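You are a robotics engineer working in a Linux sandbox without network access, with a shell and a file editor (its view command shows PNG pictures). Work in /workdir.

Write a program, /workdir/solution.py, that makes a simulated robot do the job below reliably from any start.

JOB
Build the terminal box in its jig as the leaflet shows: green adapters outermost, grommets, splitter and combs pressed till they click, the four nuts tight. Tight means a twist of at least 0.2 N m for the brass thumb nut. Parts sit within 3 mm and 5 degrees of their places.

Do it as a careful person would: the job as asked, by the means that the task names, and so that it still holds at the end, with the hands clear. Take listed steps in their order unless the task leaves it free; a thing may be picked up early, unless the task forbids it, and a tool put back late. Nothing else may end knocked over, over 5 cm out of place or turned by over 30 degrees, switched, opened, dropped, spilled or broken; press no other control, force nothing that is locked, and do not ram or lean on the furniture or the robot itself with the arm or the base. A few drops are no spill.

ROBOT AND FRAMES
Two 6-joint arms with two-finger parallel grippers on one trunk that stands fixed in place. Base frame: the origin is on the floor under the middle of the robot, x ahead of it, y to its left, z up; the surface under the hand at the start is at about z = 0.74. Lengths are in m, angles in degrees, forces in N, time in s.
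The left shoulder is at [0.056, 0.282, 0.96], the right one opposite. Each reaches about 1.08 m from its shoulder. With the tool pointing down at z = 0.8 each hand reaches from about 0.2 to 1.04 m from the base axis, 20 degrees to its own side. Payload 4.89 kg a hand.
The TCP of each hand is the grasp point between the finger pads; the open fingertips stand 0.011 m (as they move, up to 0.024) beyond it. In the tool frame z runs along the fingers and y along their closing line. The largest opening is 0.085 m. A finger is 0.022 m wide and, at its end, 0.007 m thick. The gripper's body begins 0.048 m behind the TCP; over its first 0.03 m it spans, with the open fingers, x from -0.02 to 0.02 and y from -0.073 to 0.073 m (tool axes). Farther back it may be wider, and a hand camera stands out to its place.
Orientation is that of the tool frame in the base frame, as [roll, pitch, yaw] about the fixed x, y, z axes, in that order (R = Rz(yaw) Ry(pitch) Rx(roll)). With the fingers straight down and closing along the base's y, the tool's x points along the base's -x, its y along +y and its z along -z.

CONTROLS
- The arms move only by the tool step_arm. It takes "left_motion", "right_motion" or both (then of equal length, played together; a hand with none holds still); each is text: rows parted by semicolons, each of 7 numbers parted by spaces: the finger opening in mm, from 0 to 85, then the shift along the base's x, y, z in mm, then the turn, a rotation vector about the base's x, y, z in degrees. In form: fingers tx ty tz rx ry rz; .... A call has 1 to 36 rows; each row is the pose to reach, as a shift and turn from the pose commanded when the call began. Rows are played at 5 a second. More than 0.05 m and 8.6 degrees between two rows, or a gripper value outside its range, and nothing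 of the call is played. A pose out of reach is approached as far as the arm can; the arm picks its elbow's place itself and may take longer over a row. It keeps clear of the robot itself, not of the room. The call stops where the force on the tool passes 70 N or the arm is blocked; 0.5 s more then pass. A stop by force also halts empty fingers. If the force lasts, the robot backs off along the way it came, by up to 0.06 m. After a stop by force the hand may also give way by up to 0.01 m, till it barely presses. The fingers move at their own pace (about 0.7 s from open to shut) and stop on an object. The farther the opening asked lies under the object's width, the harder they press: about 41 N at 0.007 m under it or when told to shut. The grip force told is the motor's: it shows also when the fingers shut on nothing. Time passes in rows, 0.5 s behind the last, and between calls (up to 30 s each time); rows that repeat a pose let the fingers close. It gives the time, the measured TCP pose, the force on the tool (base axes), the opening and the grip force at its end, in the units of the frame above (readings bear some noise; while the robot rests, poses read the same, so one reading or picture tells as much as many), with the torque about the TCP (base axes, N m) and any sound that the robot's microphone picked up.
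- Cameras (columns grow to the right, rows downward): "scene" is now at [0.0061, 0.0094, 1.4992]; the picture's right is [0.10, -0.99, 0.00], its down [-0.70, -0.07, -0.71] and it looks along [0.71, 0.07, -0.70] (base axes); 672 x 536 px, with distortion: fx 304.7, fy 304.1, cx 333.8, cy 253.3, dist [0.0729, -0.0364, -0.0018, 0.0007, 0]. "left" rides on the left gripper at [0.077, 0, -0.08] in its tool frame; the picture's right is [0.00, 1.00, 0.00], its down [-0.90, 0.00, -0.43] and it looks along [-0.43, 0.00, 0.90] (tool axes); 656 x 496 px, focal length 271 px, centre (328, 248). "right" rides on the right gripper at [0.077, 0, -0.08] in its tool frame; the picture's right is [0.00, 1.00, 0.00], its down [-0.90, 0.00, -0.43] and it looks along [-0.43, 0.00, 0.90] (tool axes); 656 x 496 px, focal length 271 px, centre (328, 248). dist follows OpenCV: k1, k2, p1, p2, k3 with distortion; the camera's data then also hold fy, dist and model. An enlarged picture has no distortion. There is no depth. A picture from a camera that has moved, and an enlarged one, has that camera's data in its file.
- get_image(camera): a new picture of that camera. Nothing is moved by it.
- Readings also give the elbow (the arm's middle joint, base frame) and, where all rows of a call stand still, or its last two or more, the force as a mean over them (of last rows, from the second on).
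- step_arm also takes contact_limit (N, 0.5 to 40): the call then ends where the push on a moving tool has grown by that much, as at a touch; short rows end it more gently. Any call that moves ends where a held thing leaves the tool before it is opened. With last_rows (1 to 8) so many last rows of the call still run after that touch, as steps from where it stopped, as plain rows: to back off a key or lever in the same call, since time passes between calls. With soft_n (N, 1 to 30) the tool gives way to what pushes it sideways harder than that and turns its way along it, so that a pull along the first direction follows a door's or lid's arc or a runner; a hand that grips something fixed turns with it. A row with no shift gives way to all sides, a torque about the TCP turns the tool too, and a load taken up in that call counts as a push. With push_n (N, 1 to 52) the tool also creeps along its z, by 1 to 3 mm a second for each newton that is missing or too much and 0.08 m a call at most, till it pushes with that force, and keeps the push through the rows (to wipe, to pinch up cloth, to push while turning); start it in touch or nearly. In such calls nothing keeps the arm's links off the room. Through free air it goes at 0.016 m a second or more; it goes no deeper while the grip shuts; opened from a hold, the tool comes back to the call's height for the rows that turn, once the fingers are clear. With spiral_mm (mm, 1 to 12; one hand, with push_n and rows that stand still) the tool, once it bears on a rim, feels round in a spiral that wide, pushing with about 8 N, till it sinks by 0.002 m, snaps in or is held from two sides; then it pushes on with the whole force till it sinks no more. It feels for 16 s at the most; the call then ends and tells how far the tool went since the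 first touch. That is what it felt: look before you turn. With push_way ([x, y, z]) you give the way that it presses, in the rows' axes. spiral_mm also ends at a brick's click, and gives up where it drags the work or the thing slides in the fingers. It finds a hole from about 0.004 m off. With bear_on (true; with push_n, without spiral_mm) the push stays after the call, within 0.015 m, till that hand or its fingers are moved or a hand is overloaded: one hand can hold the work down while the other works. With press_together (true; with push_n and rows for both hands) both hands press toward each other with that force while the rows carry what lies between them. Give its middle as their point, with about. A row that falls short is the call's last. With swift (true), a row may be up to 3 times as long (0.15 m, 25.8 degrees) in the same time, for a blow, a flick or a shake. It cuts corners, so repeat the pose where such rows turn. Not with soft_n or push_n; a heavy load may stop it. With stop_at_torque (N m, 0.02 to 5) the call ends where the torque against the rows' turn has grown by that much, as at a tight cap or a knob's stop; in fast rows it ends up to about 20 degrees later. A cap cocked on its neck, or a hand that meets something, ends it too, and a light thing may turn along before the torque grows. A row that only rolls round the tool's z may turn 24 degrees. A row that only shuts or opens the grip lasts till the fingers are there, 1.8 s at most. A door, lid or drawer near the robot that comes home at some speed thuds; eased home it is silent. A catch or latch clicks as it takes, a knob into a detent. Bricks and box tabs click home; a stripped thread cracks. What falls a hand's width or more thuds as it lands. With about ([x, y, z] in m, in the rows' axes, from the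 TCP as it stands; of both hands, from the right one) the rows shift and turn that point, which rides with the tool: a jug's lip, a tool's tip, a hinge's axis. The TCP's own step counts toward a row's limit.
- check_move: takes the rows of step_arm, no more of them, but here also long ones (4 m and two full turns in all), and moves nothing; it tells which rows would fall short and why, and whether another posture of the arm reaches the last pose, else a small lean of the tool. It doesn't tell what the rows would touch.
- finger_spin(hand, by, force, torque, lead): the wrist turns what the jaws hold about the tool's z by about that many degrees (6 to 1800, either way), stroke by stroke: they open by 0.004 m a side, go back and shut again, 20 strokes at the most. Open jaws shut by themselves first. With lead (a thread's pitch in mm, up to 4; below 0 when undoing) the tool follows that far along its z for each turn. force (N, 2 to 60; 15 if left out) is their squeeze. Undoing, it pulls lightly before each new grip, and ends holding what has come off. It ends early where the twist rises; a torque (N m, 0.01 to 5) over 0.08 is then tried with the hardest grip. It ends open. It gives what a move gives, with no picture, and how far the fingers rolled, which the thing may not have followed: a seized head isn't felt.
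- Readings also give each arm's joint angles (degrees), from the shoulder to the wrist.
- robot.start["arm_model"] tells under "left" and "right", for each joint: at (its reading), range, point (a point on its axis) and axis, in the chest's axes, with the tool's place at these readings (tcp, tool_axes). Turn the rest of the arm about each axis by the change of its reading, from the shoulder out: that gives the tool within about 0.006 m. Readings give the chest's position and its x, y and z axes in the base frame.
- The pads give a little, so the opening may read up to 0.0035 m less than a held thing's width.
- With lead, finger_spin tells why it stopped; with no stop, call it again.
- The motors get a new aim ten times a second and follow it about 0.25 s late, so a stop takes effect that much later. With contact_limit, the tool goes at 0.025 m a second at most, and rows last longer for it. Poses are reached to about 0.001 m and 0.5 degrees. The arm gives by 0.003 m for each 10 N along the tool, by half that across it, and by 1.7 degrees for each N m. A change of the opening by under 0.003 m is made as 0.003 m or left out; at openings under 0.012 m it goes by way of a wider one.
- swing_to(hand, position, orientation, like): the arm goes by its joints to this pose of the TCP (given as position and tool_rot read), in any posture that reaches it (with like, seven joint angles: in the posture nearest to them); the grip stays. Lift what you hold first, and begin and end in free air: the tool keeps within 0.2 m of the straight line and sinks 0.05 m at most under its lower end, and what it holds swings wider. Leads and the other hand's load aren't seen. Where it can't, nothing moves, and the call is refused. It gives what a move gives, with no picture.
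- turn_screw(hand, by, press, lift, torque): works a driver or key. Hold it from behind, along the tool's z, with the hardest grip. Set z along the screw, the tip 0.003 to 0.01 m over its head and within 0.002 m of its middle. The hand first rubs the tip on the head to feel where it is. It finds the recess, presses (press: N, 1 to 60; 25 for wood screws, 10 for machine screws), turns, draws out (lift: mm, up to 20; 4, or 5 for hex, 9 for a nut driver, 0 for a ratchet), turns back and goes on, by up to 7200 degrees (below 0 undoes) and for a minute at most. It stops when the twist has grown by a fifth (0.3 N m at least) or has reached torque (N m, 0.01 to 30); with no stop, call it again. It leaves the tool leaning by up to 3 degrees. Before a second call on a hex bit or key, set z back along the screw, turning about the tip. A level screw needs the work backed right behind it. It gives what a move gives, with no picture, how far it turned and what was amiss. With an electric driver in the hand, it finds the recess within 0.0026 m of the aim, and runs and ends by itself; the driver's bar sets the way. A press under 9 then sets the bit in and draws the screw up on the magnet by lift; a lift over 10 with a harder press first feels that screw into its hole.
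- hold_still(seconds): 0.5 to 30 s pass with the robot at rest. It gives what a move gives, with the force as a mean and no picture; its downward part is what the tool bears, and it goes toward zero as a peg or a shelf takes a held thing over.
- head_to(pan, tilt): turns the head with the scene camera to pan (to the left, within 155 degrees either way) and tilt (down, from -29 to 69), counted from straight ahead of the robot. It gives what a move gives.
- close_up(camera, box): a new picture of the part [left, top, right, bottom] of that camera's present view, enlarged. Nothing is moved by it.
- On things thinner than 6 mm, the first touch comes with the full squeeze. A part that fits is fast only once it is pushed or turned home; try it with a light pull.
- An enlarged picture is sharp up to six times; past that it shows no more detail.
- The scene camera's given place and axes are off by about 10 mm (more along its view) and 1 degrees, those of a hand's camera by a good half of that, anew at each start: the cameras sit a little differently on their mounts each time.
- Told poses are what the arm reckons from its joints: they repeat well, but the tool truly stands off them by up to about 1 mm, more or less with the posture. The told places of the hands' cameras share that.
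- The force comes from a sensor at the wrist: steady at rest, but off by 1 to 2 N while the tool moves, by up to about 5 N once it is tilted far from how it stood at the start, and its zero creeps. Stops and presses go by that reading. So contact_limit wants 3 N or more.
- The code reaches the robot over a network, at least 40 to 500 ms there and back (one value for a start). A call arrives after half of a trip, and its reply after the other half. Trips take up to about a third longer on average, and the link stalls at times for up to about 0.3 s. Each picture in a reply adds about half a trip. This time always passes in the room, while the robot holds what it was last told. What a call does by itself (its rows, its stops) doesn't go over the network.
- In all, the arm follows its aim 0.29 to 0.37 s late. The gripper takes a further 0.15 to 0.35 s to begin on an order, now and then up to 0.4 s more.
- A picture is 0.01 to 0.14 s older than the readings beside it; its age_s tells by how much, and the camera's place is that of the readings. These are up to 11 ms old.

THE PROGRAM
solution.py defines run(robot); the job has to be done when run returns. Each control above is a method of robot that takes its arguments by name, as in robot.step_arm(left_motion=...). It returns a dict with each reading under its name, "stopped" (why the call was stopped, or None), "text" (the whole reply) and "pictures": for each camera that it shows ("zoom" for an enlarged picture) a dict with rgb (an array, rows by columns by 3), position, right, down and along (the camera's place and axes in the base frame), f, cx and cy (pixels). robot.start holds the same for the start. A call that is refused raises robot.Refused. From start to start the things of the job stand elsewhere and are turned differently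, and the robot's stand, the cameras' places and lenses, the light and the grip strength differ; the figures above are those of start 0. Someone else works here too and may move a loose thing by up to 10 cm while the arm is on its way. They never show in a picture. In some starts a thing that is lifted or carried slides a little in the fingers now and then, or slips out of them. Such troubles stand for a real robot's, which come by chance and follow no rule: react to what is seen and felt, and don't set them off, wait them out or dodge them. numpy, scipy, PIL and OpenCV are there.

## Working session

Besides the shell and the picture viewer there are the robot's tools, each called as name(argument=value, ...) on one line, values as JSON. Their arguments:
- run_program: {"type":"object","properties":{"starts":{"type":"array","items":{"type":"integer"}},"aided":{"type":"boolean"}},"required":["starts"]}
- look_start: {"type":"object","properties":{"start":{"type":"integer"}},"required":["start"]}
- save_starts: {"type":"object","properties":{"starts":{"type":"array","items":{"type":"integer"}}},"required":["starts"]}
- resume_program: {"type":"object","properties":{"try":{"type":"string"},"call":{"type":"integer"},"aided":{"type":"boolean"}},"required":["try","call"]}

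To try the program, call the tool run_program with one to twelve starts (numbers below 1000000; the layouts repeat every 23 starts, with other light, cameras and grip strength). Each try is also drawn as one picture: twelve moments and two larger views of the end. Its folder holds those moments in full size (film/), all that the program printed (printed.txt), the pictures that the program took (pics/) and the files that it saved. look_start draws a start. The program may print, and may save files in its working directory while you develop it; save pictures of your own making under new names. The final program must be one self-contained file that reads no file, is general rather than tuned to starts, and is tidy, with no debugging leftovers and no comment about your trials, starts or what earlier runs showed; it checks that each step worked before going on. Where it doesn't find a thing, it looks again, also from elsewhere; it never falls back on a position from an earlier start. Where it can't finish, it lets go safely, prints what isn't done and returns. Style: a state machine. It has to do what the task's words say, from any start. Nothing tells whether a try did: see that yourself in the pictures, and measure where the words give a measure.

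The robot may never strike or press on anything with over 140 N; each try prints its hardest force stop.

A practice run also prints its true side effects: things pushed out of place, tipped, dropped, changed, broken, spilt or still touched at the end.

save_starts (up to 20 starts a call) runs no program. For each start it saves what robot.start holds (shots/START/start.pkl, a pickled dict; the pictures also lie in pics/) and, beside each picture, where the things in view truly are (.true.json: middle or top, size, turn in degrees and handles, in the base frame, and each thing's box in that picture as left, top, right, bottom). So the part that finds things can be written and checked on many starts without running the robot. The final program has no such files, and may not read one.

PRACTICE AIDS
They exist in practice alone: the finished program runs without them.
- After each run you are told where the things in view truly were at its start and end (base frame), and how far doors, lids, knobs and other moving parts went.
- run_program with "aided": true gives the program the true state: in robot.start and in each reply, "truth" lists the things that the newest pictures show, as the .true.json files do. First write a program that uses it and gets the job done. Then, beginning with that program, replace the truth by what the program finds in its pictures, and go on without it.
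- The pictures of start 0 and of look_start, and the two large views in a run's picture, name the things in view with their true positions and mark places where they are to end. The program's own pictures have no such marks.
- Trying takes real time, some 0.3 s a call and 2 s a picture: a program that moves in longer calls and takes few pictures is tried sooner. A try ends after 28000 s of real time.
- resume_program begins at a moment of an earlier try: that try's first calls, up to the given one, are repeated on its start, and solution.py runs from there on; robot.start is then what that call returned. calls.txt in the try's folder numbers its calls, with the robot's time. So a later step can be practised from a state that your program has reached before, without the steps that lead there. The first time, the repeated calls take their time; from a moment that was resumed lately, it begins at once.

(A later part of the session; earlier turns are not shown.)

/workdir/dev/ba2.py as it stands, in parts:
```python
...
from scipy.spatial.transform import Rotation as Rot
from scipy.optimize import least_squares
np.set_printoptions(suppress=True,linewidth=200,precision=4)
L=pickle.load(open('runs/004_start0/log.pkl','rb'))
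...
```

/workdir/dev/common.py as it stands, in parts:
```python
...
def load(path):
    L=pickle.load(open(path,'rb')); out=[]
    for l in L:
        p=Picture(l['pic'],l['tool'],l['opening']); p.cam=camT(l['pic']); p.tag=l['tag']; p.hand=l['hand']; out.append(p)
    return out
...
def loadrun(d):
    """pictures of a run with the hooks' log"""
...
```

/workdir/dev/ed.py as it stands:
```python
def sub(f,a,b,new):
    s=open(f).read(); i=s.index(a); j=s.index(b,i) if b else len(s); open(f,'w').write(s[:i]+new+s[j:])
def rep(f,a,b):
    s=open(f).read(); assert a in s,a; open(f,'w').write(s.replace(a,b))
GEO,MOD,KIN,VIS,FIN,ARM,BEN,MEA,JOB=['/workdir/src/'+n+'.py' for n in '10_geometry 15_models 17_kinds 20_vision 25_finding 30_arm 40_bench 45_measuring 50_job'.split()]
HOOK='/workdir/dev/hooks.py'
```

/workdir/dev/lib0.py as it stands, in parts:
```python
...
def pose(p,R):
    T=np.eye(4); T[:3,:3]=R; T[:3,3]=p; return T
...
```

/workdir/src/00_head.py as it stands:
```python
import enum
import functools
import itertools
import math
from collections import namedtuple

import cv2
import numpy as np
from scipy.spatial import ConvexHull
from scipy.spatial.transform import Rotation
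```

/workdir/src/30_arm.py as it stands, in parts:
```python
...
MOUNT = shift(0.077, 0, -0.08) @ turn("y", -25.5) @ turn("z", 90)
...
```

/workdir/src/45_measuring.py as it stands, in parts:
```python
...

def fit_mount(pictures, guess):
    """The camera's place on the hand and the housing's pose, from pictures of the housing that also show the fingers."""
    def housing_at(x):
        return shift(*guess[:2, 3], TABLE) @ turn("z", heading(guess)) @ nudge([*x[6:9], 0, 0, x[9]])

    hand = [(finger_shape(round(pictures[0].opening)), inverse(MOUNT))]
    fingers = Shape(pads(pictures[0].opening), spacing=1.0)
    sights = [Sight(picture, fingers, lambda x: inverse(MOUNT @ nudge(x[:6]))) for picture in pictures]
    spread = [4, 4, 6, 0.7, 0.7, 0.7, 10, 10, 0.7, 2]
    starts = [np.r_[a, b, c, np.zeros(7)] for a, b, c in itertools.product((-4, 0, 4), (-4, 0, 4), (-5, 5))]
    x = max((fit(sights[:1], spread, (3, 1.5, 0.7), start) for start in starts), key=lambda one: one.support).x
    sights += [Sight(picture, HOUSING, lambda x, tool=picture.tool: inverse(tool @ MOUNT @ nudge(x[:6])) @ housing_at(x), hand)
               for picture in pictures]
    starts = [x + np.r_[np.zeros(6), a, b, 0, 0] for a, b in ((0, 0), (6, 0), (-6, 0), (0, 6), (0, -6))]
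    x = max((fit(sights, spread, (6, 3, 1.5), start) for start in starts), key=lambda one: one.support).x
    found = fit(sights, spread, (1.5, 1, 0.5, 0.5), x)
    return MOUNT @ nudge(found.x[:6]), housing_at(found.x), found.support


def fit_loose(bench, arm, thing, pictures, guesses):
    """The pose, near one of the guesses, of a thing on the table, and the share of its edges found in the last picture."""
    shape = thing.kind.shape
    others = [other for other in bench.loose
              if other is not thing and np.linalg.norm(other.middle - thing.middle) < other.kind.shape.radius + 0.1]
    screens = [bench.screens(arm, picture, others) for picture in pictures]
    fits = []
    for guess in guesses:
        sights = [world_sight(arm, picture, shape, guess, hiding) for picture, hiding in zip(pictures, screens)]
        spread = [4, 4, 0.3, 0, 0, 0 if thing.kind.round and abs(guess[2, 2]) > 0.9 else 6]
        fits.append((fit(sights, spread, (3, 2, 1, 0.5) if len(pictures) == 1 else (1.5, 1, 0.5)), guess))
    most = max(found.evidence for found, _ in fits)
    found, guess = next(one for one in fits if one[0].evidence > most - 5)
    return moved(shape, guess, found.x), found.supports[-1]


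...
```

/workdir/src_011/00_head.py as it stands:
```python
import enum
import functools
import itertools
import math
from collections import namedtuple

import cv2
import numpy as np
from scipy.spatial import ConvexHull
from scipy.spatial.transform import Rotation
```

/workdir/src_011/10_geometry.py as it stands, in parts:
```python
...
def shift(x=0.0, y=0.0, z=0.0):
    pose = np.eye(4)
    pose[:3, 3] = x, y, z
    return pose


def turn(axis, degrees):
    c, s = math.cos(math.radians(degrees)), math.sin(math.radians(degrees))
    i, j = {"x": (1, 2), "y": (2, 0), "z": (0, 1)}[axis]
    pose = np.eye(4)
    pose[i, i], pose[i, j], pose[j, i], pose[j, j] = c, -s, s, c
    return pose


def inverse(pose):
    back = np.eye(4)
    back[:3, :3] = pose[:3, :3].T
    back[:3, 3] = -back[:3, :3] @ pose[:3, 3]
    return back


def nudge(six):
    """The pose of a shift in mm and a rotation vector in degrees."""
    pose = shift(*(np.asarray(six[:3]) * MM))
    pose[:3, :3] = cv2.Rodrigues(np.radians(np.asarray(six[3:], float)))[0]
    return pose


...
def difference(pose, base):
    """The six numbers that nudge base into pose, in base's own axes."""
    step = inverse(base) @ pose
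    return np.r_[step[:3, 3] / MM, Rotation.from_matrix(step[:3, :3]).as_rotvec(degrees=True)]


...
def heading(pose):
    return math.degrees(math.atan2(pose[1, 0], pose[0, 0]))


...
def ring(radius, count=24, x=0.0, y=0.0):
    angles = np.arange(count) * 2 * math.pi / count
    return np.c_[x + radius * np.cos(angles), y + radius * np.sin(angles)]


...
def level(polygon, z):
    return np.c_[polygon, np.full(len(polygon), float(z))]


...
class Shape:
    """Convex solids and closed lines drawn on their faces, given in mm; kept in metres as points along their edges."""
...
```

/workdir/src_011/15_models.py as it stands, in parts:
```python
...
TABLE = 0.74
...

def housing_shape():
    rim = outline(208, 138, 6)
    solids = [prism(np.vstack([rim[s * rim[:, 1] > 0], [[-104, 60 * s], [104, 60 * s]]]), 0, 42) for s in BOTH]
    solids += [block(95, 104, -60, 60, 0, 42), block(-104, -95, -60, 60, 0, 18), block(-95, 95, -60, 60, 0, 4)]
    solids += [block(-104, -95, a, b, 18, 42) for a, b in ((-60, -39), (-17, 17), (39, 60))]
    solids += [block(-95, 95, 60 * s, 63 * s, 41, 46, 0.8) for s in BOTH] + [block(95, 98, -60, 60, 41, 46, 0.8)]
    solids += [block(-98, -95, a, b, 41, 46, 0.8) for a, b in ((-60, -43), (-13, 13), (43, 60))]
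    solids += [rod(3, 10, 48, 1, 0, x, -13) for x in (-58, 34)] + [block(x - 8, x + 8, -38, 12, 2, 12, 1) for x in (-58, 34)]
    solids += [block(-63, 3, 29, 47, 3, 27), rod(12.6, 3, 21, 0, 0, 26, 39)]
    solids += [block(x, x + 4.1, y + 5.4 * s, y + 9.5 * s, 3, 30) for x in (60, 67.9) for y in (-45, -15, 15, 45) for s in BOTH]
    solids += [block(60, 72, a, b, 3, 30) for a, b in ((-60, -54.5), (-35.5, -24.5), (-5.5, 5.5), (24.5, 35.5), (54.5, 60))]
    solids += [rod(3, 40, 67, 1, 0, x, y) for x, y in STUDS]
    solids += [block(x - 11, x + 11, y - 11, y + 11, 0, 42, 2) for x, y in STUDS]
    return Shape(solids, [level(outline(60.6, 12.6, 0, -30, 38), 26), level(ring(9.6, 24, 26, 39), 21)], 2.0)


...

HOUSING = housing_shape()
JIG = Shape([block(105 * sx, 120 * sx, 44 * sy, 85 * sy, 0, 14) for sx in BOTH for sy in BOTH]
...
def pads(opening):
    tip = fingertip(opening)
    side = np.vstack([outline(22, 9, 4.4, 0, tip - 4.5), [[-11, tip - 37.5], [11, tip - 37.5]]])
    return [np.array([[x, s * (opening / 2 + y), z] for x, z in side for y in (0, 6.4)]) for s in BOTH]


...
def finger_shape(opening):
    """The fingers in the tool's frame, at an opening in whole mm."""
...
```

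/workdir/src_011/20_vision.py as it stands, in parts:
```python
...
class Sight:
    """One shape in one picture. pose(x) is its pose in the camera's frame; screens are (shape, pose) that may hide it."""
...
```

```bash
cd /workdir && python3 - <<'E'
import pickle,numpy as np
np.set_printoptions(suppress=True,precision=3,linewidth=200)
for s,ns in ((4,[388]),(8,[186,291]),(10,[100,333]),(11,[399,433])):
    D=pickle.load(open(f'runs/012_start{s}/log.pkl','rb'))
    H=[n['housing'] for n in D['notes'] if n['who']=='state'][-1][:3,3]
    for n in ns:
        for e in D['log'][n-3:n+1]:
            if e['call']!='step_arm': continue
            h='left' if 'left_motion' in e['args'] else 'right'; r=e['reply']
            if e['n'] in(n-1,n): print(s,e['n'],e['where'][-5:-1],len(e['args'][h+'_motion'].split(';')),'rel',np.array(r[h+'_position'])-H,round(r[h+'_opening']*1000,1),str(r['stopped'])[:130],r.get('heard'))
E
python3 dev/show.py 012_start11 s0.75 c2 raw 436 439 432 453
```

```text
4 387 ['g', 'pick', 'fingers', 'play'] 2 rel [0.159 0.03  0.028] 57.2 None None
4 388 ['pick', 'rise', 'play_freely', 'play'] 3 rel [0.159 0.03  0.041] 46.8 stopped in row 3 (left hand): the held thing left the tool; the commanded pose is now the measured one None
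8 185 ['pick', 'rise', 'play_freely', 'play'] 2 rel [ 0.046 -0.503  0.043] 18.0 None None
8 186 ['travel', 'move', 'play_freely', 'play'] 12 rel [-0.129 -0.352  0.05 ] 10.0 stopped in row 12 (right hand): the held thing left the tool; the commanded pose is now the measured one None
8 290 ['pick', 'rise', 'play_freely', 'play'] 2 rel [-0.153  0.073  0.042] 60.0 None None
8 291 ['travel', 'move', 'play_freely', 'play'] 14 rel [-0.075  0.055  0.112] 52.4 stopped in row 7 (left hand): the held thing left the tool; the commanded pose is now the measured one None
10 99 ['pick', 'rise', 'play_freely', 'play'] 2 rel [-0.067  0.495  0.045] 17.9 None None
10 100 ['travel', 'move', 'play_freely', 'play'] 17 rel [0.019 0.139 0.117] 10.3 stopped in row 14 (left hand): the held thing left the tool; the commanded pose is now the measured one None
10 332 ['recover', 'rise', 'play_freely', 'play'] 9 rel [-0.016  0.013  0.114] 20.9 None None
10 333 ['travel', 'move', 'play_freely', 'play'] 22 rel [-0.045  0.162  0.114] 14.4 stopped in row 14 (left hand): the held thing left the tool; the commanded pose is now the measured one None
11 398 ['pick', 'rise', 'play_freely', 'play'] 3 rel [-0.058  0.24   0.039] 56.0 None None
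11 399 ['travel', 'move', 'play_freely', 'play'] 30 rel [-0.053  0.213  0.108] 45.8 stopped in row 6 (left hand): the held thing left the tool; the commanded pose is now the measured one None
11 432 ['pick', 'rise', 'play_freely', 'play'] 3 rel [-0.092  0.385  0.043] 39.5 None None
11 433 ['travel', 'move', 'play_freely', 'play'] 17 rel [-0.013  0.012  0.071] 31.8 stopped in row 17 (left hand): the held thing left the tool; the commanded pose is now the measured one None
```

View /workdir/v/a.png

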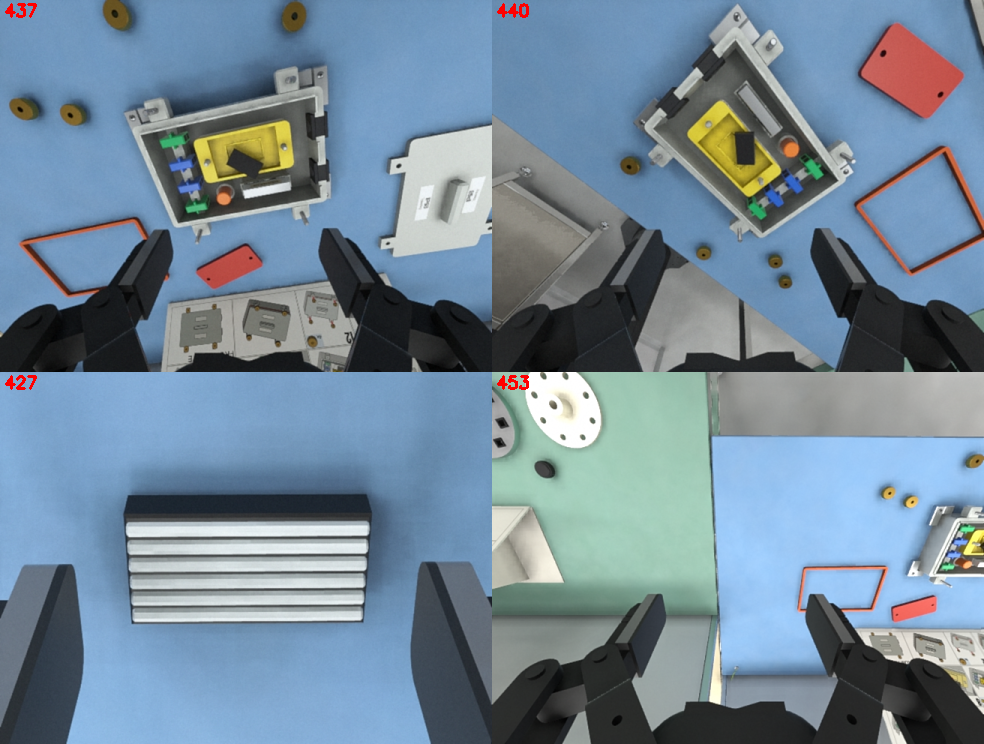

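```bash
cd /workdir && python3 dev/show.py 012_start10 s0.75 c2 raw 337 340 399 405 && cp v/a.png v/b.png && python3 dev/show.py 012_start2 s0.5 c2 144 145 && cp v/a.png v/c1.png && python3 dev/show.py 012_start3 s0.5 c2 250 251 && cp v/a.png v/c2.png && python3 dev/show.py 012_start5 s0.5 c2 44 45 && cp v/a.png v/c3.png && python3 dev/show.py 012_start7 s0.5 c2 383 384 && cp v/a.png v/c4.png && python3 -c "
import cv2,numpy as np
a=[cv2.imread(f'v/c{i}.png') for i in (1,2,3,4)]
cv2.imwrite('v/a.png',np.hstack([np.vstack(a[:2]),np.vstack(a[2:])]))"
```

```text
(no output)
```

View /workdir/v/b.png

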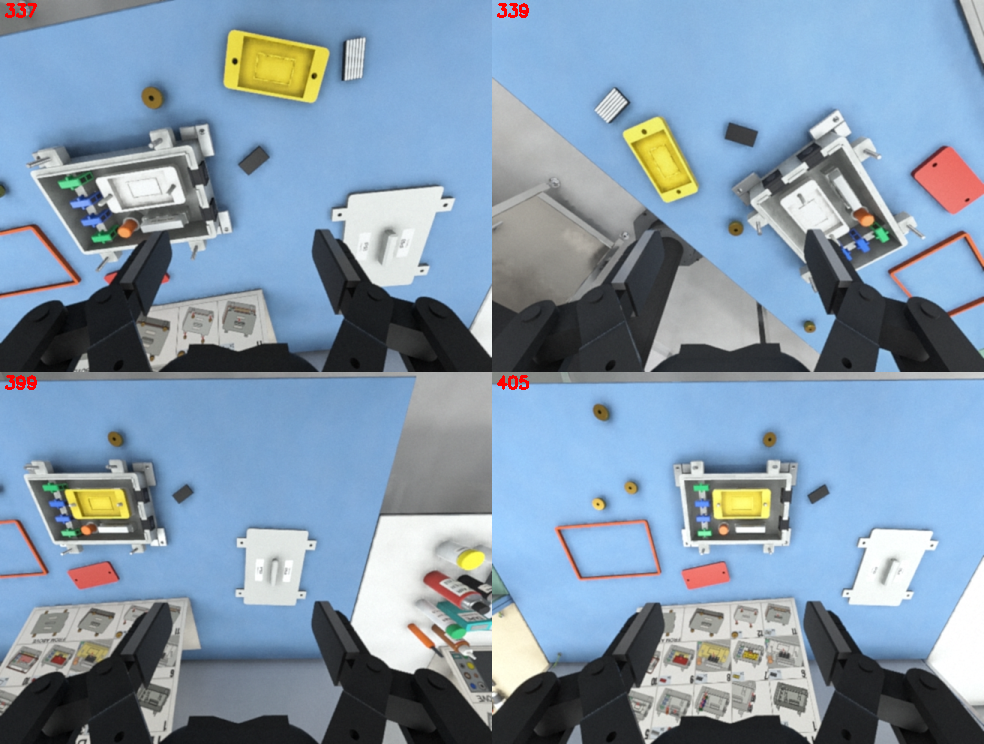

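View /workdir/v/a.png

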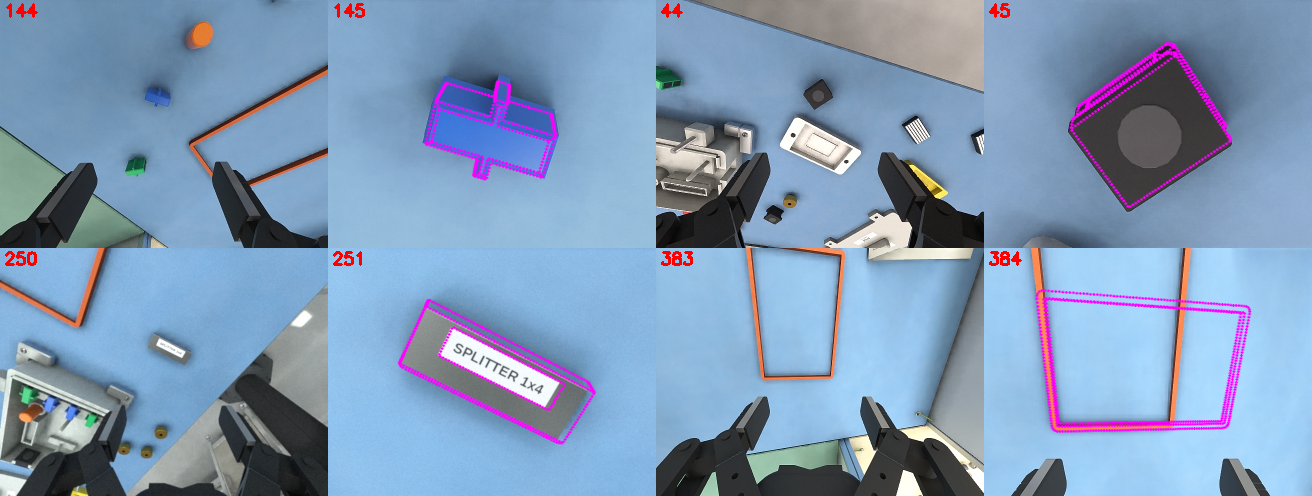

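```bash
cd /workdir && for s in 2 3 4 5 6 7 8 9 10 11 12 13; do echo "== $s"; grep -E "fit_mount|things" runs/012_start$s/trace.txt | cut -c1-250; done; grep -E "^\[14[1-7]\]" runs/012_start2/trace.txt | cut -c1-200;  grep -E "^\[2(4[3-9]|5[0-3])\]" runs/012_start3/trace.txt | cut -c1-200
```

```text
== 2
[11]      fit_mount [ 0.7  1.1 10.5  1.5  1.5 -2.8 -3.1  5.9  0.   1.6] ev -2244 sup [0.37 0.39 0.39 0.32 0.31 0.26] 16850
[18]      fit_mount [-2.4 -4.  -3.9 -0.9 -0.1 -0.4 -2.4  3.   0.2 -2. ] ev 6537 sup [0.8  0.74 0.74 0.6  0.6  0.6 ] 16853
[18]     things whi97 com90 com36 lid94 gro82 spl65 nut60 nut88 yel96 gas79 nut98 spl76 gre94 cap89 blu92 nut94 blu97 cov96 [795.44 149.94 740.21] -89.96 [array([-110.  ,  241.18,    0.  ,    0.  ,    0.  ,    4.46])]
== 3
[12]      fit_mount [ 0.8  0.2  2.4  0.1 -1.1  1.4 -5.3 -0.   0.8 -1.6] ev -4116 sup [0.34 0.33 0.33 0.24 0.27 0.18] 16805
[19]      fit_mount [ 5.7 -0.6 -0.3  0.5 -0.1  0.2 -1.7 -5.7 -0.3  1.2] ev 6528 sup [0.77 0.72 0.74 0.58 0.62 0.61] 16911
[19]     things com89 spl96 com44 com44 com40 whi95 spl37 com37 gro90 lid85 gas70 gre96 blu93 blu94 nut96 gre98 nut98 nut99 yel55 nut95 gro90 cov74 [794.49 151.13 739.7 ] -89.94 [array([  5.  , 259.24,   0.  ,   0.  ,   0.  ,  -2.78])]
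== 4
[11]      fit_mount [ 4.   4.3 -9.1  0.4 -0.2  0.3 -0.8 -1.4 -0.3 -0.2] ev 4715 sup [0.7  0.68 0.67 0.53 0.54 0.53] 16860
[19]      fit_mount [-2.5  3.2  1.1  0.3 -0.1 -0.   0.4  1.7 -0.1  0.1] ev 2317 sup [0.65 0.61 0.61 0.45 0.45 0.47] 16918
[19]     things nut63 com94 whi96 nut91 cov83 gro36 yel98 gre94 gas61 gro74 blu91 gre95 cap63 blu90 nut96 spl85 gro85 nut99 lid96 com87 [795.19 100.05 739.86] -89.94 [array([-40.  , 234.99,   0.  ,   0.  ,   0.  ,  -1.64])]
== 5
[11]      fit_mount [ 1.1  7.6  1.9 -0.1  0.2  0.4  1.4  7.4  0.3 -0. ] ev 3622 sup [0.68 0.66 0.65 0.51 0.5  0.51] 16648
[18]      fit_mount [-3.   3.2  6.4 -0.3 -0.1  0.1 -0.3 -0.5  4.9 -0.1] ev 6584 sup [0.47 0.47 0.47 0.63 0.62 0.62] 16779
[18]     things com91 yel93 cov89 blu80 gas69 cap92 lid101 whi97 com94 spl64 blu94 nut91 nut90 nut96 gre77 gre92 gro94 gro90 nut86 [794.99 100.37 744.9 ] -89.97 [array([-35.  , 244.86,   0.  ,   0.  ,   0.  ,  -0.69])]
== 6
[12]      fit_mount [  3.8   5.3 -13.8  -0.1   0.3   0.1  -2.   10.9  -0.    0.4] ev 4161 sup [0.65 0.65 0.59 0.52 0.52 0.53] 16980
[19]      fit_mount [ 4.7  6.5  5.7 -0.3 -0.5 -0.4  0.8  0.1  0.  -0.1] ev 6148 sup [0.75 0.74 0.75 0.6  0.59 0.58] 16789
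[19]     things com92 cap79 gre88 blu90 gro68 yel98 nut96 whi100 lid89 gas68 spl65 gre93 nut96 gro93 blu96 nut100 com95 nut99 cov99 [794.88 100.04 740.04] -89.9 [array([ -5.  , 262.68,   0.  ,   0.  ,   0.  ,  -0.53])]
== 7
[11]      fit_mount [  4.6   1.  -10.3   0.1   0.   -0.   -3.1  -4.8  -0.1   0.1] ev 7187 sup [0.81 0.77 0.76 0.64 0.62 0.62] 16881
[18]      fit_mount [ 0.3  0.3  4.6  0.1  0.   0.7  0.5  0.4  0.5 -0.1] ev 5361 sup [0.76 0.73 0.74 0.55 0.57 0.56] 16948
[18]     things nut56 gro70 com50 whi78 gro87 cov91 com90 nut91 nut100 lid87 gas72 blu96 nut99 gre97 com65 blu94 cap92 gre96 yel100 com91 [794.91 199.37 740.47] -90.07 [array([-35.  , 248.9 ,   0.  ,   0.  ,   0.  ,   1.89])]
== 8
[11]      fit_mount [ 3.3  4.9 -3.  -0.   0.3 -1.   4.4 -7.5  0.3 -0.5] ev 5402 sup [0.75 0.75 0.73 0.56 0.56 0.57] 16838
[18]      fit_mount [ -2.8   1.1 -11.4   0.1  -0.2   0.4  -1.3  -0.   -0.1  -0. ] ev 7204 sup [0.76 0.7  0.71 0.63 0.64 0.64] 16762
[18]     things com90 blu86 cov87 whi97 com82 yel99 nut88 gas66 cap93 gre97 blu98 lid87 nut100 nut101 gre96 spl82 gro94 nut93 gro88 [844.83 201.08 739.94] -89.88 [array([-10.  , 245.  ,   0.  ,   0.  ,   0.  ,   5.31])]
== 9
[11]      fit_mount [ 2.  -0.1  6.7  0.3  0.7 -0.   0.9 -4.1 -0.5 -0.6] ev 4305 sup [0.73 0.7  0.68 0.53 0.52 0.54] 16656
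[18]      fit_mount [-4.   2.7 -2.1  0.3  0.   0.7  0.1  0.1  0.7  0. ] ev 6971 sup [0.77 0.74 0.72 0.62 0.62 0.62] 16939
[18]     things com91 nut95 gre88 gro35 whi82 gro87 cov93 nut95 com96 cap91 gas61 gro86 blu92 nut92 nut93 blu94 gre99 lid100 spl73 yel100 [795.3  199.34 740.69] -89.95 [array([ 10.  , 263.92,   0.  ,   0.  ,   0.  ,  -0.62])]
== 10
[11]      fit_mount [-4.4  5.3 -4.7  0.5 -0.   0.1  5.4 -0.9  0.2 -0.1] ev 5656 sup [0.78 0.74 0.7  0.57 0.57 0.57] 16910
[19]      fit_mount [ 2.8 -1.1 -6.5  0.7  0.1  0.6 -0.4 -0.  -1.2  0.1] ev 3614 sup [0.68 0.61 0.63 0.5  0.5  0.51] 16847
[19]     things com90 whi97 gro70 cov92 cap95 yel88 blu73 gas70 gre96 nut95 nut99 nut92 blu91 gre93 spl78 lid100 nut97 gro80 com91 [794.98 150.47 738.85] -89.98 [array([ 60.  , 248.7 ,   0.  ,   0.  ,   0.  ,   3.32])]
== 11
[11]      fit_mount [ 0.6  1.9 -6.6 -0.1  0.3 -0.1 -5.7 -3.3 -0.  -0.6] ev 5418 sup [0.72 0.69 0.67 0.59 0.53 0.57] 16971
[18]      fit_mount [-1.  -0.2 -1.1  0.3  0.5  0.3 -0.   0.2 -0.2  0.1] ev 4497 sup [0.71 0.68 0.7  0.52 0.54 0.54] 16824
[18]     things blu91 cap79 gre87 whi95 cov100 gro83 gro91 com97 gas67 blu92 nut97 nut92 spl63 gre94 nut98 lid99 nut96 yel99 com93 [845.05 250.07 739.77] -89.96 [array([ -5.  , 268.15,   0.  ,   0.  ,   0.  ,  -0.42])]
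== 12
[11]      fit_mount [ 0.3  3.2 -6.2  0.3  0.2 -0.2 -9.6  1.1  0.2 -0. ] ev 6870 sup [0.76 0.74 0.71 0.63 0.6  0.61] 16973
[18]      fit_mount [ 6.8  4.4  0.9  0.4  0.2 -0.  -0.4  0.2  0.3  0.2] ev 6513 sup [0.75 0.7  0.75 0.61 0.6  0.59] 16970
[18]     things com91 nut93 cov97 yel102 com91 whi90 blu98 cap96 gre92 gro42 gas53 gre94 blu99 spl85 gro91 lid100 nut98 gro87 nut98 nut94 [795.21 100.27 740.31] -89.9 [array([ 30.  , 263.72,   0.  ,   0.  ,   0.  ,  -0.18])]
== 13
[11]      fit_mount [-1.   5.8  0.2  0.  -0.1  0.5 -5.6  0.5  0.4  0.4] ev 5373 sup [0.8  0.76 0.75 0.55 0.57 0.55] 16740
[18]      fit_mount [-2.7  1.6  3.9  0.5  0.8 -0.1 -0.3  0.7  0.3  0.1] ev 5824 sup [0.75 0.74 0.72 0.57 0.58 0.58] 16931
[18]     things gro58 gre89 cov96 yel102 spl71 nut95 com95 gro36 lid86 blu96 nut99 cap95 gas74 blu91 gre93 nut96 nut96 gro88 com90 whi101 [795.24 150.52 740.29] -89.95 [array([ 55.  , 258.6 ,   0.  ,   0.  ,   0.  ,   2.12])]
[141]      fit_seated [-0.1  0.2  0.4 -0.  -0.  -0.4] ev 152 sup 0.83 220
[141]     plan right final [ 771.17 -234.45] -> [810.49  83.95] tilt 0 roll 49->25 w 27.4 op 39.4 cpu 0.0
[141] AIM blue adapter left t=305
[145]     sup -9(47) -125(8) -128(7)
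[145]     plan right final [ 768.28 -237.39] -> [809.86  82.04] tilt 0 roll 52->23 w 27.4 op 39.4 cpu 0.5
[145] PICK blue adapter right t=314
[147]      fit_loose [0.  0.  0.2 0.  0.  0.3] ev -162 sup [0.46 0.07] 491
[147] MISHAP the blue adapter isn't where it was
[147] RECOVER blue adapter right t=318
[243]      fit_seated [ 0.   0.3  0.3 -0.1 -0.2 -0.1] ev 93 sup 0.89 114
[243]     plan left final [701.13 -66.65] -> [832.46 181.17] tilt 0 roll -121->-7 w 60.0 op 72.0 cpu 0.1
[243] AIM splitter left t=560
[247]     sup 119(68) -40(36) -46(33) -47(33)
[247]     plan right stage [700.9  -67.09] -> [700.9  -67.09] tilt 44 roll -92->-92 w 60.0 op 72.0 cpu 0.9
[247] AIM splitter left t=567
[251]     sup -34(47) -53(41) -63(33) -108(28)
[251]     plan right stage [691.07 -63.85] -> [691.07 -63.85] tilt 45 roll -88->-88 w 60.0 op 72.0 cpu 0.8
[251] PICK splitter right t=579
[253]      fit_loose [-0.  -0.1  0.3  0.   0.  -0. ] ev -149 sup [0.46 0.2 ] 704
[253] MISHAP the splitter isn't where it was
[253] RECOVER splitter right t=586
```

```bash
cd /workdir && python3 - <<'E'
exec(open('dev/ed.py').read())
rep('/workdir/src/00_head.py','from scipy.spatial import ConvexHull','from scipy.optimize import least_squares\nfrom scipy.spatial import ConvexHull')
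rep(MOD,'def housing_shape():','def housing_shape(spacing):')
rep(MOD,'level(ring(9.6, 24, 26, 39), 21)], 2.0)','level(ring(9.6, 24, 26, 39), 21)], spacing)')
rep(MOD,'HOUSING = housing_shape()','HOUSING, ROUGH_HOUSING = housing_shape(2.0), housing_shape(9.0)')
sub(MEA,'def fit_mount(','def fit_loose','''def sight_housing(picture, guess, hand):
    """The housing's pose in the camera's frame, from one picture and many first guesses."""
    back = inverse(picture.tool @ MOUNT)
    rough, fine = [Sight(picture, shape, lambda x: back @ guess @ nudge(x), hand) for shape in (ROUGH_HOUSING, HOUSING)]
    spread = [15, 15, 15, 1, 1, 3]
    starts = [np.r_[offset, 0, 0, 0] for offset in itertools.product((-10, 0, 10), repeat=3)]
    fits = sorted((fit([rough], spread, (10, 5, 2.5), start) for start in starts), key=lambda one: -one.evidence)
    return fine.pose(max((fit([fine], spread, (3, 1.5, 0.7), one.x) for one in fits[:3]), key=lambda one: one.evidence).x)


def fit_mount(pictures, guess):
    """The camera's place on the hand and the housing's pose, from pictures of the housing that also show the fingers.

    Also tells whether the edges of both were found in all the pictures.
    """
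    def housing_at(x):
        return shift(*guess[:2, 3], TABLE) @ turn("z", heading(guess)) @ nudge([*x[6:9], 0, 0, x[9]])

    def in_camera(tool, x):
        return inverse(tool @ MOUNT @ nudge(x[:6])) @ housing_at(x)

    def misfit(x):
        return np.concatenate([x / spread] + [difference(in_camera(picture.tool, x), view) for picture, view in zip(pictures, views)])

    hand = [(finger_shape(round(pictures[0].opening)), inverse(MOUNT))]
    spread = np.array([5, 5, 9, 0.7, 0.7, 0.7, 10, 10, 0.5, 2])
    views = [sight_housing(picture, guess, hand) for picture in pictures]
    start = least_squares(misfit, np.zeros(10), loss="soft_l1").x
    fingers = Shape(pads(pictures[0].opening), spacing=1.0)
    sights = [Sight(picture, fingers, lambda x: inverse(MOUNT @ nudge(x[:6]))) for picture in pictures]
    sights += [Sight(picture, HOUSING, functools.partial(in_camera, picture.tool), hand) for picture in pictures]
    found = fit(sights, spread, (2, 1.5, 1, 0.5, 0.5), start)
    sure = found.supports[:len(pictures)].mean() > 0.53 and found.supports.min() > 0.38 and abs(found.x[8]) < 2.5
    return MOUNT @ nudge(found.x[:6]), housing_at(found.x), sure


''')
E
cat > dev/t_cal.py <<'E'
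exec(open('/workdir/dev/common.py').read())
import time
_f=fit
def fit(*a):
    global last; last=_f(*a); return last
for r in sys.argv[1:]:
    d='runs/'+r; P=[p for p in loadrun(d) if 'calibrate' in p.where]; D=pickle.load(open(d+'/log.pkl','rb'))
    guess=[n for n in D['notes'] if n['who']=='state' and n['name']=='calibrate'][0]['housing']
    for h in('right','left'):
        t=time.process_time(); m,H,ok=fit_mount([p for p in P if p.hand==h][:3],guess)
        print(r,h[0],ok,last.x.round(1),last.supports.round(2),(H[:3,3]*1000).round(1),'%.1fs'%(time.process_time()-t),flush=True)
E
export OMP_NUM_THREADS=1 OPENBLAS_NUM_THREADS=1; for i in 2 3 4 5 6 7 8 9 10 11 12 13; do echo 012_start$i; done | timeout 570 xargs -P2 -n6 python3 -u dev/t_cal.py | sort
```

```text
012_start10 l True [ 2.8 -1.1 -6.5  0.7  0.1  0.6  5.  -1.  -1.1 -0. ] [0.68 0.61 0.63 0.5  0.5  0.51] [795.  150.5 738.9] 9.4s
012_start10 r True [-4.4  5.3 -4.7  0.5 -0.   0.1  5.4 -0.9  0.2 -0.1] [0.78 0.74 0.7  0.57 0.57 0.57] [795.  150.1 740.2] 10.5s
012_start11 l True [-1.  -0.2 -1.1  0.3  0.5  0.3 -5.7 -3.2 -0.2 -0.5] [0.71 0.68 0.7  0.52 0.54 0.54] [845.  250.1 739.8] 10.5s
012_start11 r True [ 0.6  1.9 -6.6 -0.1  0.3 -0.1 -5.7 -3.4 -0.  -0.6] [0.72 0.69 0.67 0.59 0.53 0.57] [844.8 250.1 740. ] 10.5s
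012_start12 l True [  6.8   4.4   0.9   0.4   0.2  -0.  -10.    1.2   0.3   0.1] [0.75 0.7  0.75 0.61 0.6  0.59] [795.2 100.3 740.3] 10.0s
012_start12 r True [ 0.3  3.2 -6.2  0.3  0.2 -0.2 -9.6  1.1  0.2 -0. ] [0.76 0.74 0.71 0.63 0.6  0.61] [795.1  99.8 740.2] 10.6s
012_start13 l True [-2.7  1.6  3.9  0.5  0.8 -0.1 -5.9  1.1  0.3  0.5] [0.75 0.74 0.72 0.57 0.58 0.58] [795.2 150.5 740.3] 10.6s
012_start13 r True [-1.   5.8  0.3  0.  -0.1  0.5 -5.6  0.5  0.4  0.4] [0.8  0.76 0.75 0.55 0.57 0.55] [794.6 150.2 740.4] 10.7s
012_start2 l True [-2.4 -4.  -3.9 -0.9 -0.1 -0.4 -5.5  8.8  0.2 -0.4] [0.8  0.74 0.74 0.6  0.6  0.6 ] [795.4 149.9 740.2] 10.0s
012_start2 r True [ 7.5 -4.2 17.6 -0.5 -0.1  0.5 -5.9  9.2 -0.1 -0.6] [0.73 0.72 0.73 0.59 0.61 0.6 ] [795.9 150.3 739.9] 10.5s
012_start3 l True [ 5.7 -0.6 -0.3  0.5 -0.1  0.2 -7.2 -5.7 -0.3 -0.4] [0.77 0.72 0.74 0.58 0.62 0.61] [794.5 151.1 739.7] 10.4s
012_start3 r True [-8.1 -5.9 -7.8  0.2 -0.  -0.1 -5.9 -4.9 -0.2 -0.8] [0.65 0.62 0.58 0.49 0.49 0.52] [795.3 149.8 739.8] 10.4s
012_start4 l True [-2.5  3.2  1.1  0.3 -0.1 -0.  -0.4  0.3 -0.1 -0.1] [0.65 0.61 0.61 0.45 0.45 0.47] [795.2 100.  739.9] 11.2s
012_start4 r True [ 4.   4.3 -9.1  0.4 -0.2  0.3 -0.8 -1.4 -0.3 -0.2] [0.7  0.68 0.67 0.53 0.54 0.53] [793.5 100.4 739.7] 11.1s
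012_start5 l True [-2.8  1.1 10.7 -0.3 -0.1  0.2  1.1  6.9  0.2 -0.2] [0.76 0.74 0.72 0.63 0.62 0.62] [795.  100.4 740.2] 10.7s
012_start5 r True [ 1.1  7.6  1.9 -0.1  0.1  0.4  1.4  7.4  0.3 -0. ] [0.68 0.66 0.65 0.51 0.5  0.51] [795.5 100.  740.3] 10.5s
012_start6 l True [ 4.7  6.5  5.7 -0.3 -0.5 -0.4 -1.2 11.   0.   0.3] [0.75 0.74 0.75 0.6  0.59 0.58] [794.9 100.  740. ] 10.4s
012_start6 r True [  3.7   5.3 -13.8  -0.1   0.3   0.   -2.   11.   -0.1   0.5] [0.64 0.64 0.59 0.52 0.52 0.53] [794.9 100.9 739.9] 10.3s
012_start7 l True [ 0.3  0.3  4.6  0.1  0.   0.7 -2.5 -4.4  0.5  0. ] [0.76 0.73 0.73 0.55 0.57 0.56] [794.9 199.4 740.5] 10.2s
012_start7 r True [  4.6   1.  -10.3   0.1   0.   -0.   -3.1  -4.8  -0.1   0.1] [0.81 0.77 0.76 0.64 0.62 0.62] [794.5 199.9 739.9] 10.9s
012_start8 l True [ -2.8   1.1 -11.4   0.1  -0.2   0.4   3.1  -7.5  -0.1  -0.5] [0.76 0.7  0.71 0.63 0.64 0.64] [844.8 201.1 739.9] 9.6s
012_start8 r True [ 3.3  4.9 -3.  -0.   0.3 -1.   4.4 -7.5  0.3 -0.5] [0.75 0.74 0.73 0.56 0.56 0.57] [844.9 199.8 740.3] 9.7s
012_start9 l True [-4.   2.7 -2.1  0.3  0.   0.7  1.  -4.   0.7 -0.5] [0.77 0.74 0.72 0.62 0.62 0.62] [795.3 199.3 740.7] 10.2s
012_start9 r True [ 2.  -0.1  6.7  0.3  0.7 -0.   0.9 -4.1 -0.5 -0.6] [0.72 0.7  0.68 0.53 0.52 0.53] [795.2 199.5 739.5] 10.4s
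```

```bash
cd /workdir && cat > dev/calls.py <<'E'
# calls.py RUN a b : readings of calls a..b
import pickle,sys,numpy as np
np.set_printoptions(suppress=True,precision=1,linewidth=200)
D=pickle.load(open(f'/workdir/runs/{sys.argv[1]}/log.pkl','rb'))
H=[n['housing'] for n in D['notes'] if n['who']=='state'][-1][:3,3].copy(); H[2]=0.74
for e in D['log'][int(sys.argv[2])-1:int(sys.argv[3])]:
    if 'left_position' not in e['reply']: print(e['n'],e['call']); continue
    h=e['args'].get('hand') or ('left' if 'left_motion' in e['args'] else 'right'); r=e['reply']
    print(e['n'],[w for w in e['where'] if w not in('g','play','play_freely','run','call')][-2:],(np.array(r[h+'_position'])-H)*1000,'F',r[h+'_force'],'T',r[h+'_torque'],'op %.1f'%(r[h+'_opening']*1000),r[h+'_grasp_force'],str(r['stopped'] or '').split('hand): ')[-1][:60],r.get('heard') or '',{k:v for k,v in r.items() if not k.startswith(('left','right','chest','head','text','clock','stopped','truth','heard'))} or '')
E
python3 - <<'E'
import pickle,glob
for d in sorted(glob.glob('/workdir/runs/012*')):
    D=pickle.load(open(d+'/log.pkl','rb')); o=[]
    for e in D['log']:
        if 'fingers' in e['where'] and 'pick' in e['where'] and 'release' not in e['where']:
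            h='left' if 'left_motion' in e['args'] else 'right'
            if float(e['args'][h+'_motion'].split()[0])==0: o.append((e['n'],round(e['reply'][h+'_opening']*1000,1),e['reply'][h+'_grasp_force']))
    print(d[-7:],o)
E
python3 dev/calls.py 012_start12 392 396; python3 dev/calls.py 012_start6 224 233;  python3 dev/calls.py 012_start11 168 176; python3 dev/calls.py 012_start10 324 332
```

```text
start10 []
start11 []
start12 [(394, 0.0, 34.8), (406, 0.0, 32.9), (417, 0.0, 37.3), (429, 0.0, 36.6), (440, 0.0, 36.4), (451, 0.0, 37.0), (463, 5.2, 43.7)]
start13 []
_start2 []
_start3 []
_start4 [(439, 5.2, 43.3)]
_start5 []
_start6 [(435, 0.0, 32.1), (446, 5.2, 38.9)]
_start7 []
_start8 [(459, 5.2, 47.5), (474, 5.2, 47.5)]
_start9 [(416, 5.2, 41.2)]
392 ['pick', 'lower'] [  35.8 -370.2   30.3] F [0.4, 0.3, 0.7] T [-0.06, 0.04, 0.01] op 17.2 0.0   
393 ['pick', 'move'] [  35.7 -370.2   30.2] F [0.0, -0.3, 0.6] T [0.03, 0.01, 0.01] op 17.2 0.0   
394 ['pick', 'fingers'] [  35.4 -370.2   31.7] F [0.6, -0.3, 0.2] T [0.03, 0.1, -0.02] op 0.0 34.8 the held thing left the tool; the commanded pose is now the   
395 ['release', 'fingers'] [  35.4 -370.2   31.7] F [0.2, 0.0, -0.2] T [-0.02, 0.05, 0.01] op 18.0 0.0   
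396 ['recover', 'rise'] [  35.5 -370.3  109.3] F [0.3, 0.2, -0.6] T [-0.04, 0.06, -0.02] op 18.0 0.1   
224 ['pick', 'fingers'] [-182.8 -173.    47.8] F [0.6, -0.3, -0.4] T [0.03, 0.1, -0.01] op 17.9 27.3   
225 ['pick', 'rise'] [-182.1 -172.5   63. ] F [0.0, -0.6, -1.1] T [0.08, 0.04, -0.01] op 17.9 27.0   
226 ['travel', 'move'] [ 38.8 -27.   81.3] F [0.5, -0.3, -0.4] T [0.03, 0.09, -0.02] op 17.9 27.7   
227 ['travel', 'move'] [ 38.7 -25.9  80.2] F [0.2, -0.2, -0.4] T [0.03, 0.04, -0.02] op 17.9 28.1   
228 get_image
229 close_up
230 ['insert', 'move'] [ 39.5 -26.5  72.8] F [0.2, -0.5, -0.1] T [0.08, 0.04, 0.0] op 17.9 27.6   
231 ['insert', 'lower'] [ 39.5 -26.3  61.2] F [0.5, -0.4, 0.9] T [0.06, 0.06, 0.0] op 17.5 28.4 the force on the tool changed by as much as was asked; the c  
232 ['insert', 'push'] [ 39.8 -26.5  61.2] F [-2.4, 0.8, 11.0] T [0.08, 0.16, -0.01] op 17.5 27.9   
233 ['recover', 'fingers'] [ 39.9 -26.5  61.2] F [-2.1, 0.6, 10.6] T [0.1, 0.14, -0.01] op 17.5 28.0   
168 ['pick', 'rise'] [ -35.8 -266.3   46.9] F [-0.3, 0.4, -1.9] T [-0.06, -0.05, 0.01] op 27.3 34.2   
169 ['travel', 'move'] [-45.2 -66.4  73.5] F [-0.9, 0.9, -1.2] T [-0.13, -0.13, 0.01] op 27.3 34.4   
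170 ['travel', 'move'] [-44.3 -66.3  73.4] F [-0.9, 0.9, -1.2] T [-0.13, -0.14, 0.0] op 27.3 34.8   
171 get_image
172 close_up
173 ['insert', 'move'] [-44.2 -66.3  66.3] F [-1.0, -0.2, -0.4] T [0.04, -0.16, -0.01] op 27.3 34.6   
174 ['insert', 'lower'] [-44.2 -66.4  62.8] F [-0.8, 0.4, -0.4] T [-0.09, -0.05, 0.01] op 27.3 34.4 the force on the tool changed by as much as was asked; the c  
175 ['insert', 'push'] [-44.3 -66.5  47.4] F [-0.9, 0.6, 0.6] T [-0.1, -0.1, -0.01] op 27.3 34.8 it sank and bears again, or is held from two sides; the comm  {'the left tool went since the first touch': [-0.0002, 0.0, -0.0152]}
176 ['recover', 'fingers'] [-44.4 -66.5  47.4] F [-0.3, 0.3, -1.2] T [-0.04, -0.06, -0.01] op 27.3 34.7   
324 ['pick', 'rise'] [-60.7 229.   41.9] F [0.4, -0.2, -0.7] T [0.04, 0.04, -0.01] op 22.0 38.0   
325 ['travel', 'move'] [-12.5  12.2  55.9] F [0.1, -0.3, -0.2] T [0.04, 0.01, 0.0] op 21.3 35.3   
326 get_image
327 close_up
328 ['insert', 'move'] [-13.   11.2  48.5] F [0.4, -0.2, -0.2] T [0.03, 0.06, 0.0] op 20.9 35.1   
329 ['insert', 'lower'] [-12.1  10.7  45.6] F [-0.7, 0.5, 1.2] T [0.08, 0.01, 0.0] op 20.9 35.2 the force on the tool changed by as much as was asked; the c  
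330 ['insert', 'push'] [-15.3  12.7  45.4] F [2.9, -1.2, 0.6] T [0.11, 0.01, -0.01] op 20.9 34.9 it sank and bears again, or is held from two sides; the comm  {'the left tool went since the first touch': [-0.0032, 0.002, 0.0001]}
331 ['recover', 'fingers'] [-15.3  12.7  45.4] F [3.0, -1.4, 0.5] T [0.07, 0.02, -0.01] op 20.9 35.3   
332 ['recover', 'rise'] [-15.9  12.6 113. ] F [0.3, 0.2, -0.6] T [-0.01, 0.03, -0.01] op 20.9 34.7   
```

```bash
cd /workdir && python3 dev/calls.py 012_start6 234 239; python3 dev/calls.py 012_start6 222 223; python3 - <<'E'
# height at staging touch against height at pick, and openings along each carry
import pickle,glob,numpy as np
for d in sorted(glob.glob('/workdir/runs/012*')):
    D=pickle.load(open(d+'/log.pkl','rb')); o=[]; cur=None
    for e in D['log']:
        if e['call']!='step_arm': continue
        h='left' if 'left_motion' in e['args'] else 'right'; op=e['reply'][h+'_opening']*1000
        if 'fingers' in e['where'] and 'pick' in e['where'] and 'release' not in e['where']: cur=[(e['n'],op)]
        elif 'release' in e['where'] or 'search' in e['where']:
            if cur and max(v for _,v in cur)-min(v for _,v in cur)>0.25: o.append('%d:'%cur[0][0]+','.join('%.1f'%v for _,v in cur))
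            cur=None
        elif cur: cur.append((e['n'],op))
    print(d[-7:],' | '.join(o))
E
python3 dev/show.py 012_start6 s0.5 c3 229 && cp v/a.png v/c1.png;  python3 dev/show.py 012_start10 s0.5 c3 327 && cp v/a.png v/c2.png; python3 dev/show.py 012_start8 s0.5 c3 480 && cp v/a.png v/c3.png; python3 -c "
import cv2,numpy as np
cv2.imwrite('v/a.png',np.hstack([cv2.imread(f'v/c{i}.png')[:,:328] for i in (1,2,3)]))"
```

```text
234 ['recover', 'rise'] [ 39.7 -26.6 131.8] F [0.2, -0.8, -0.7] T [0.1, 0.04, -0.04] op 17.5 28.2   
235 ['travel', 'move'] [-182.6 -173.    67.4] F [0.3, -0.6, -0.3] T [0.09, 0.05, -0.02] op 17.5 27.6   
236 ['stage', 'lower'] [-182.7 -173.    57.3] F [0.1, -0.2, 0.1] T [0.0, -0.01, -0.01] op 17.5 27.6 the force on the tool changed by as much as was asked; the c  
237 ['release', 'fingers'] [-182.7 -173.    57.3] F [0.3, -0.1, -0.8] T [0.02, 0.04, -0.02] op 30.0 0.0   
238 ['stage', 'rise'] [-182.9 -173.   108.2] F [0.1, -0.3, -0.8] T [0.05, 0.03, -0.02] op 30.0 0.0   
239 ['travel', 'move'] [-157.9 -193.5  117.3] F [-0.1, 0.0, -0.4] T [-0.02, 0.02, -0.01] op 85.2 0.0   
222 ['pick', 'lower'] [-183.1 -171.8   48.8] F [0.2, -0.3, 0.0] T [0.04, 0.05, 0.0] op 30.0 0.0   
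223 ['pick', 'move'] [-182.7 -172.9   47.7] F [0.4, -0.4, -0.3] T [0.04, 0.07, -0.02] op 30.0 0.0   
start10 
start11 
start12 
start13 
_start2 
_start3 
_start4 
_start5 
_start6 224:17.9,17.9,17.9,17.9,17.9,17.5,17.5,17.5,17.5,17.5,17.5
_start7 
_start8 474:5.2,5.2,5.2,5.2,5.2,5.6
_start9 
```

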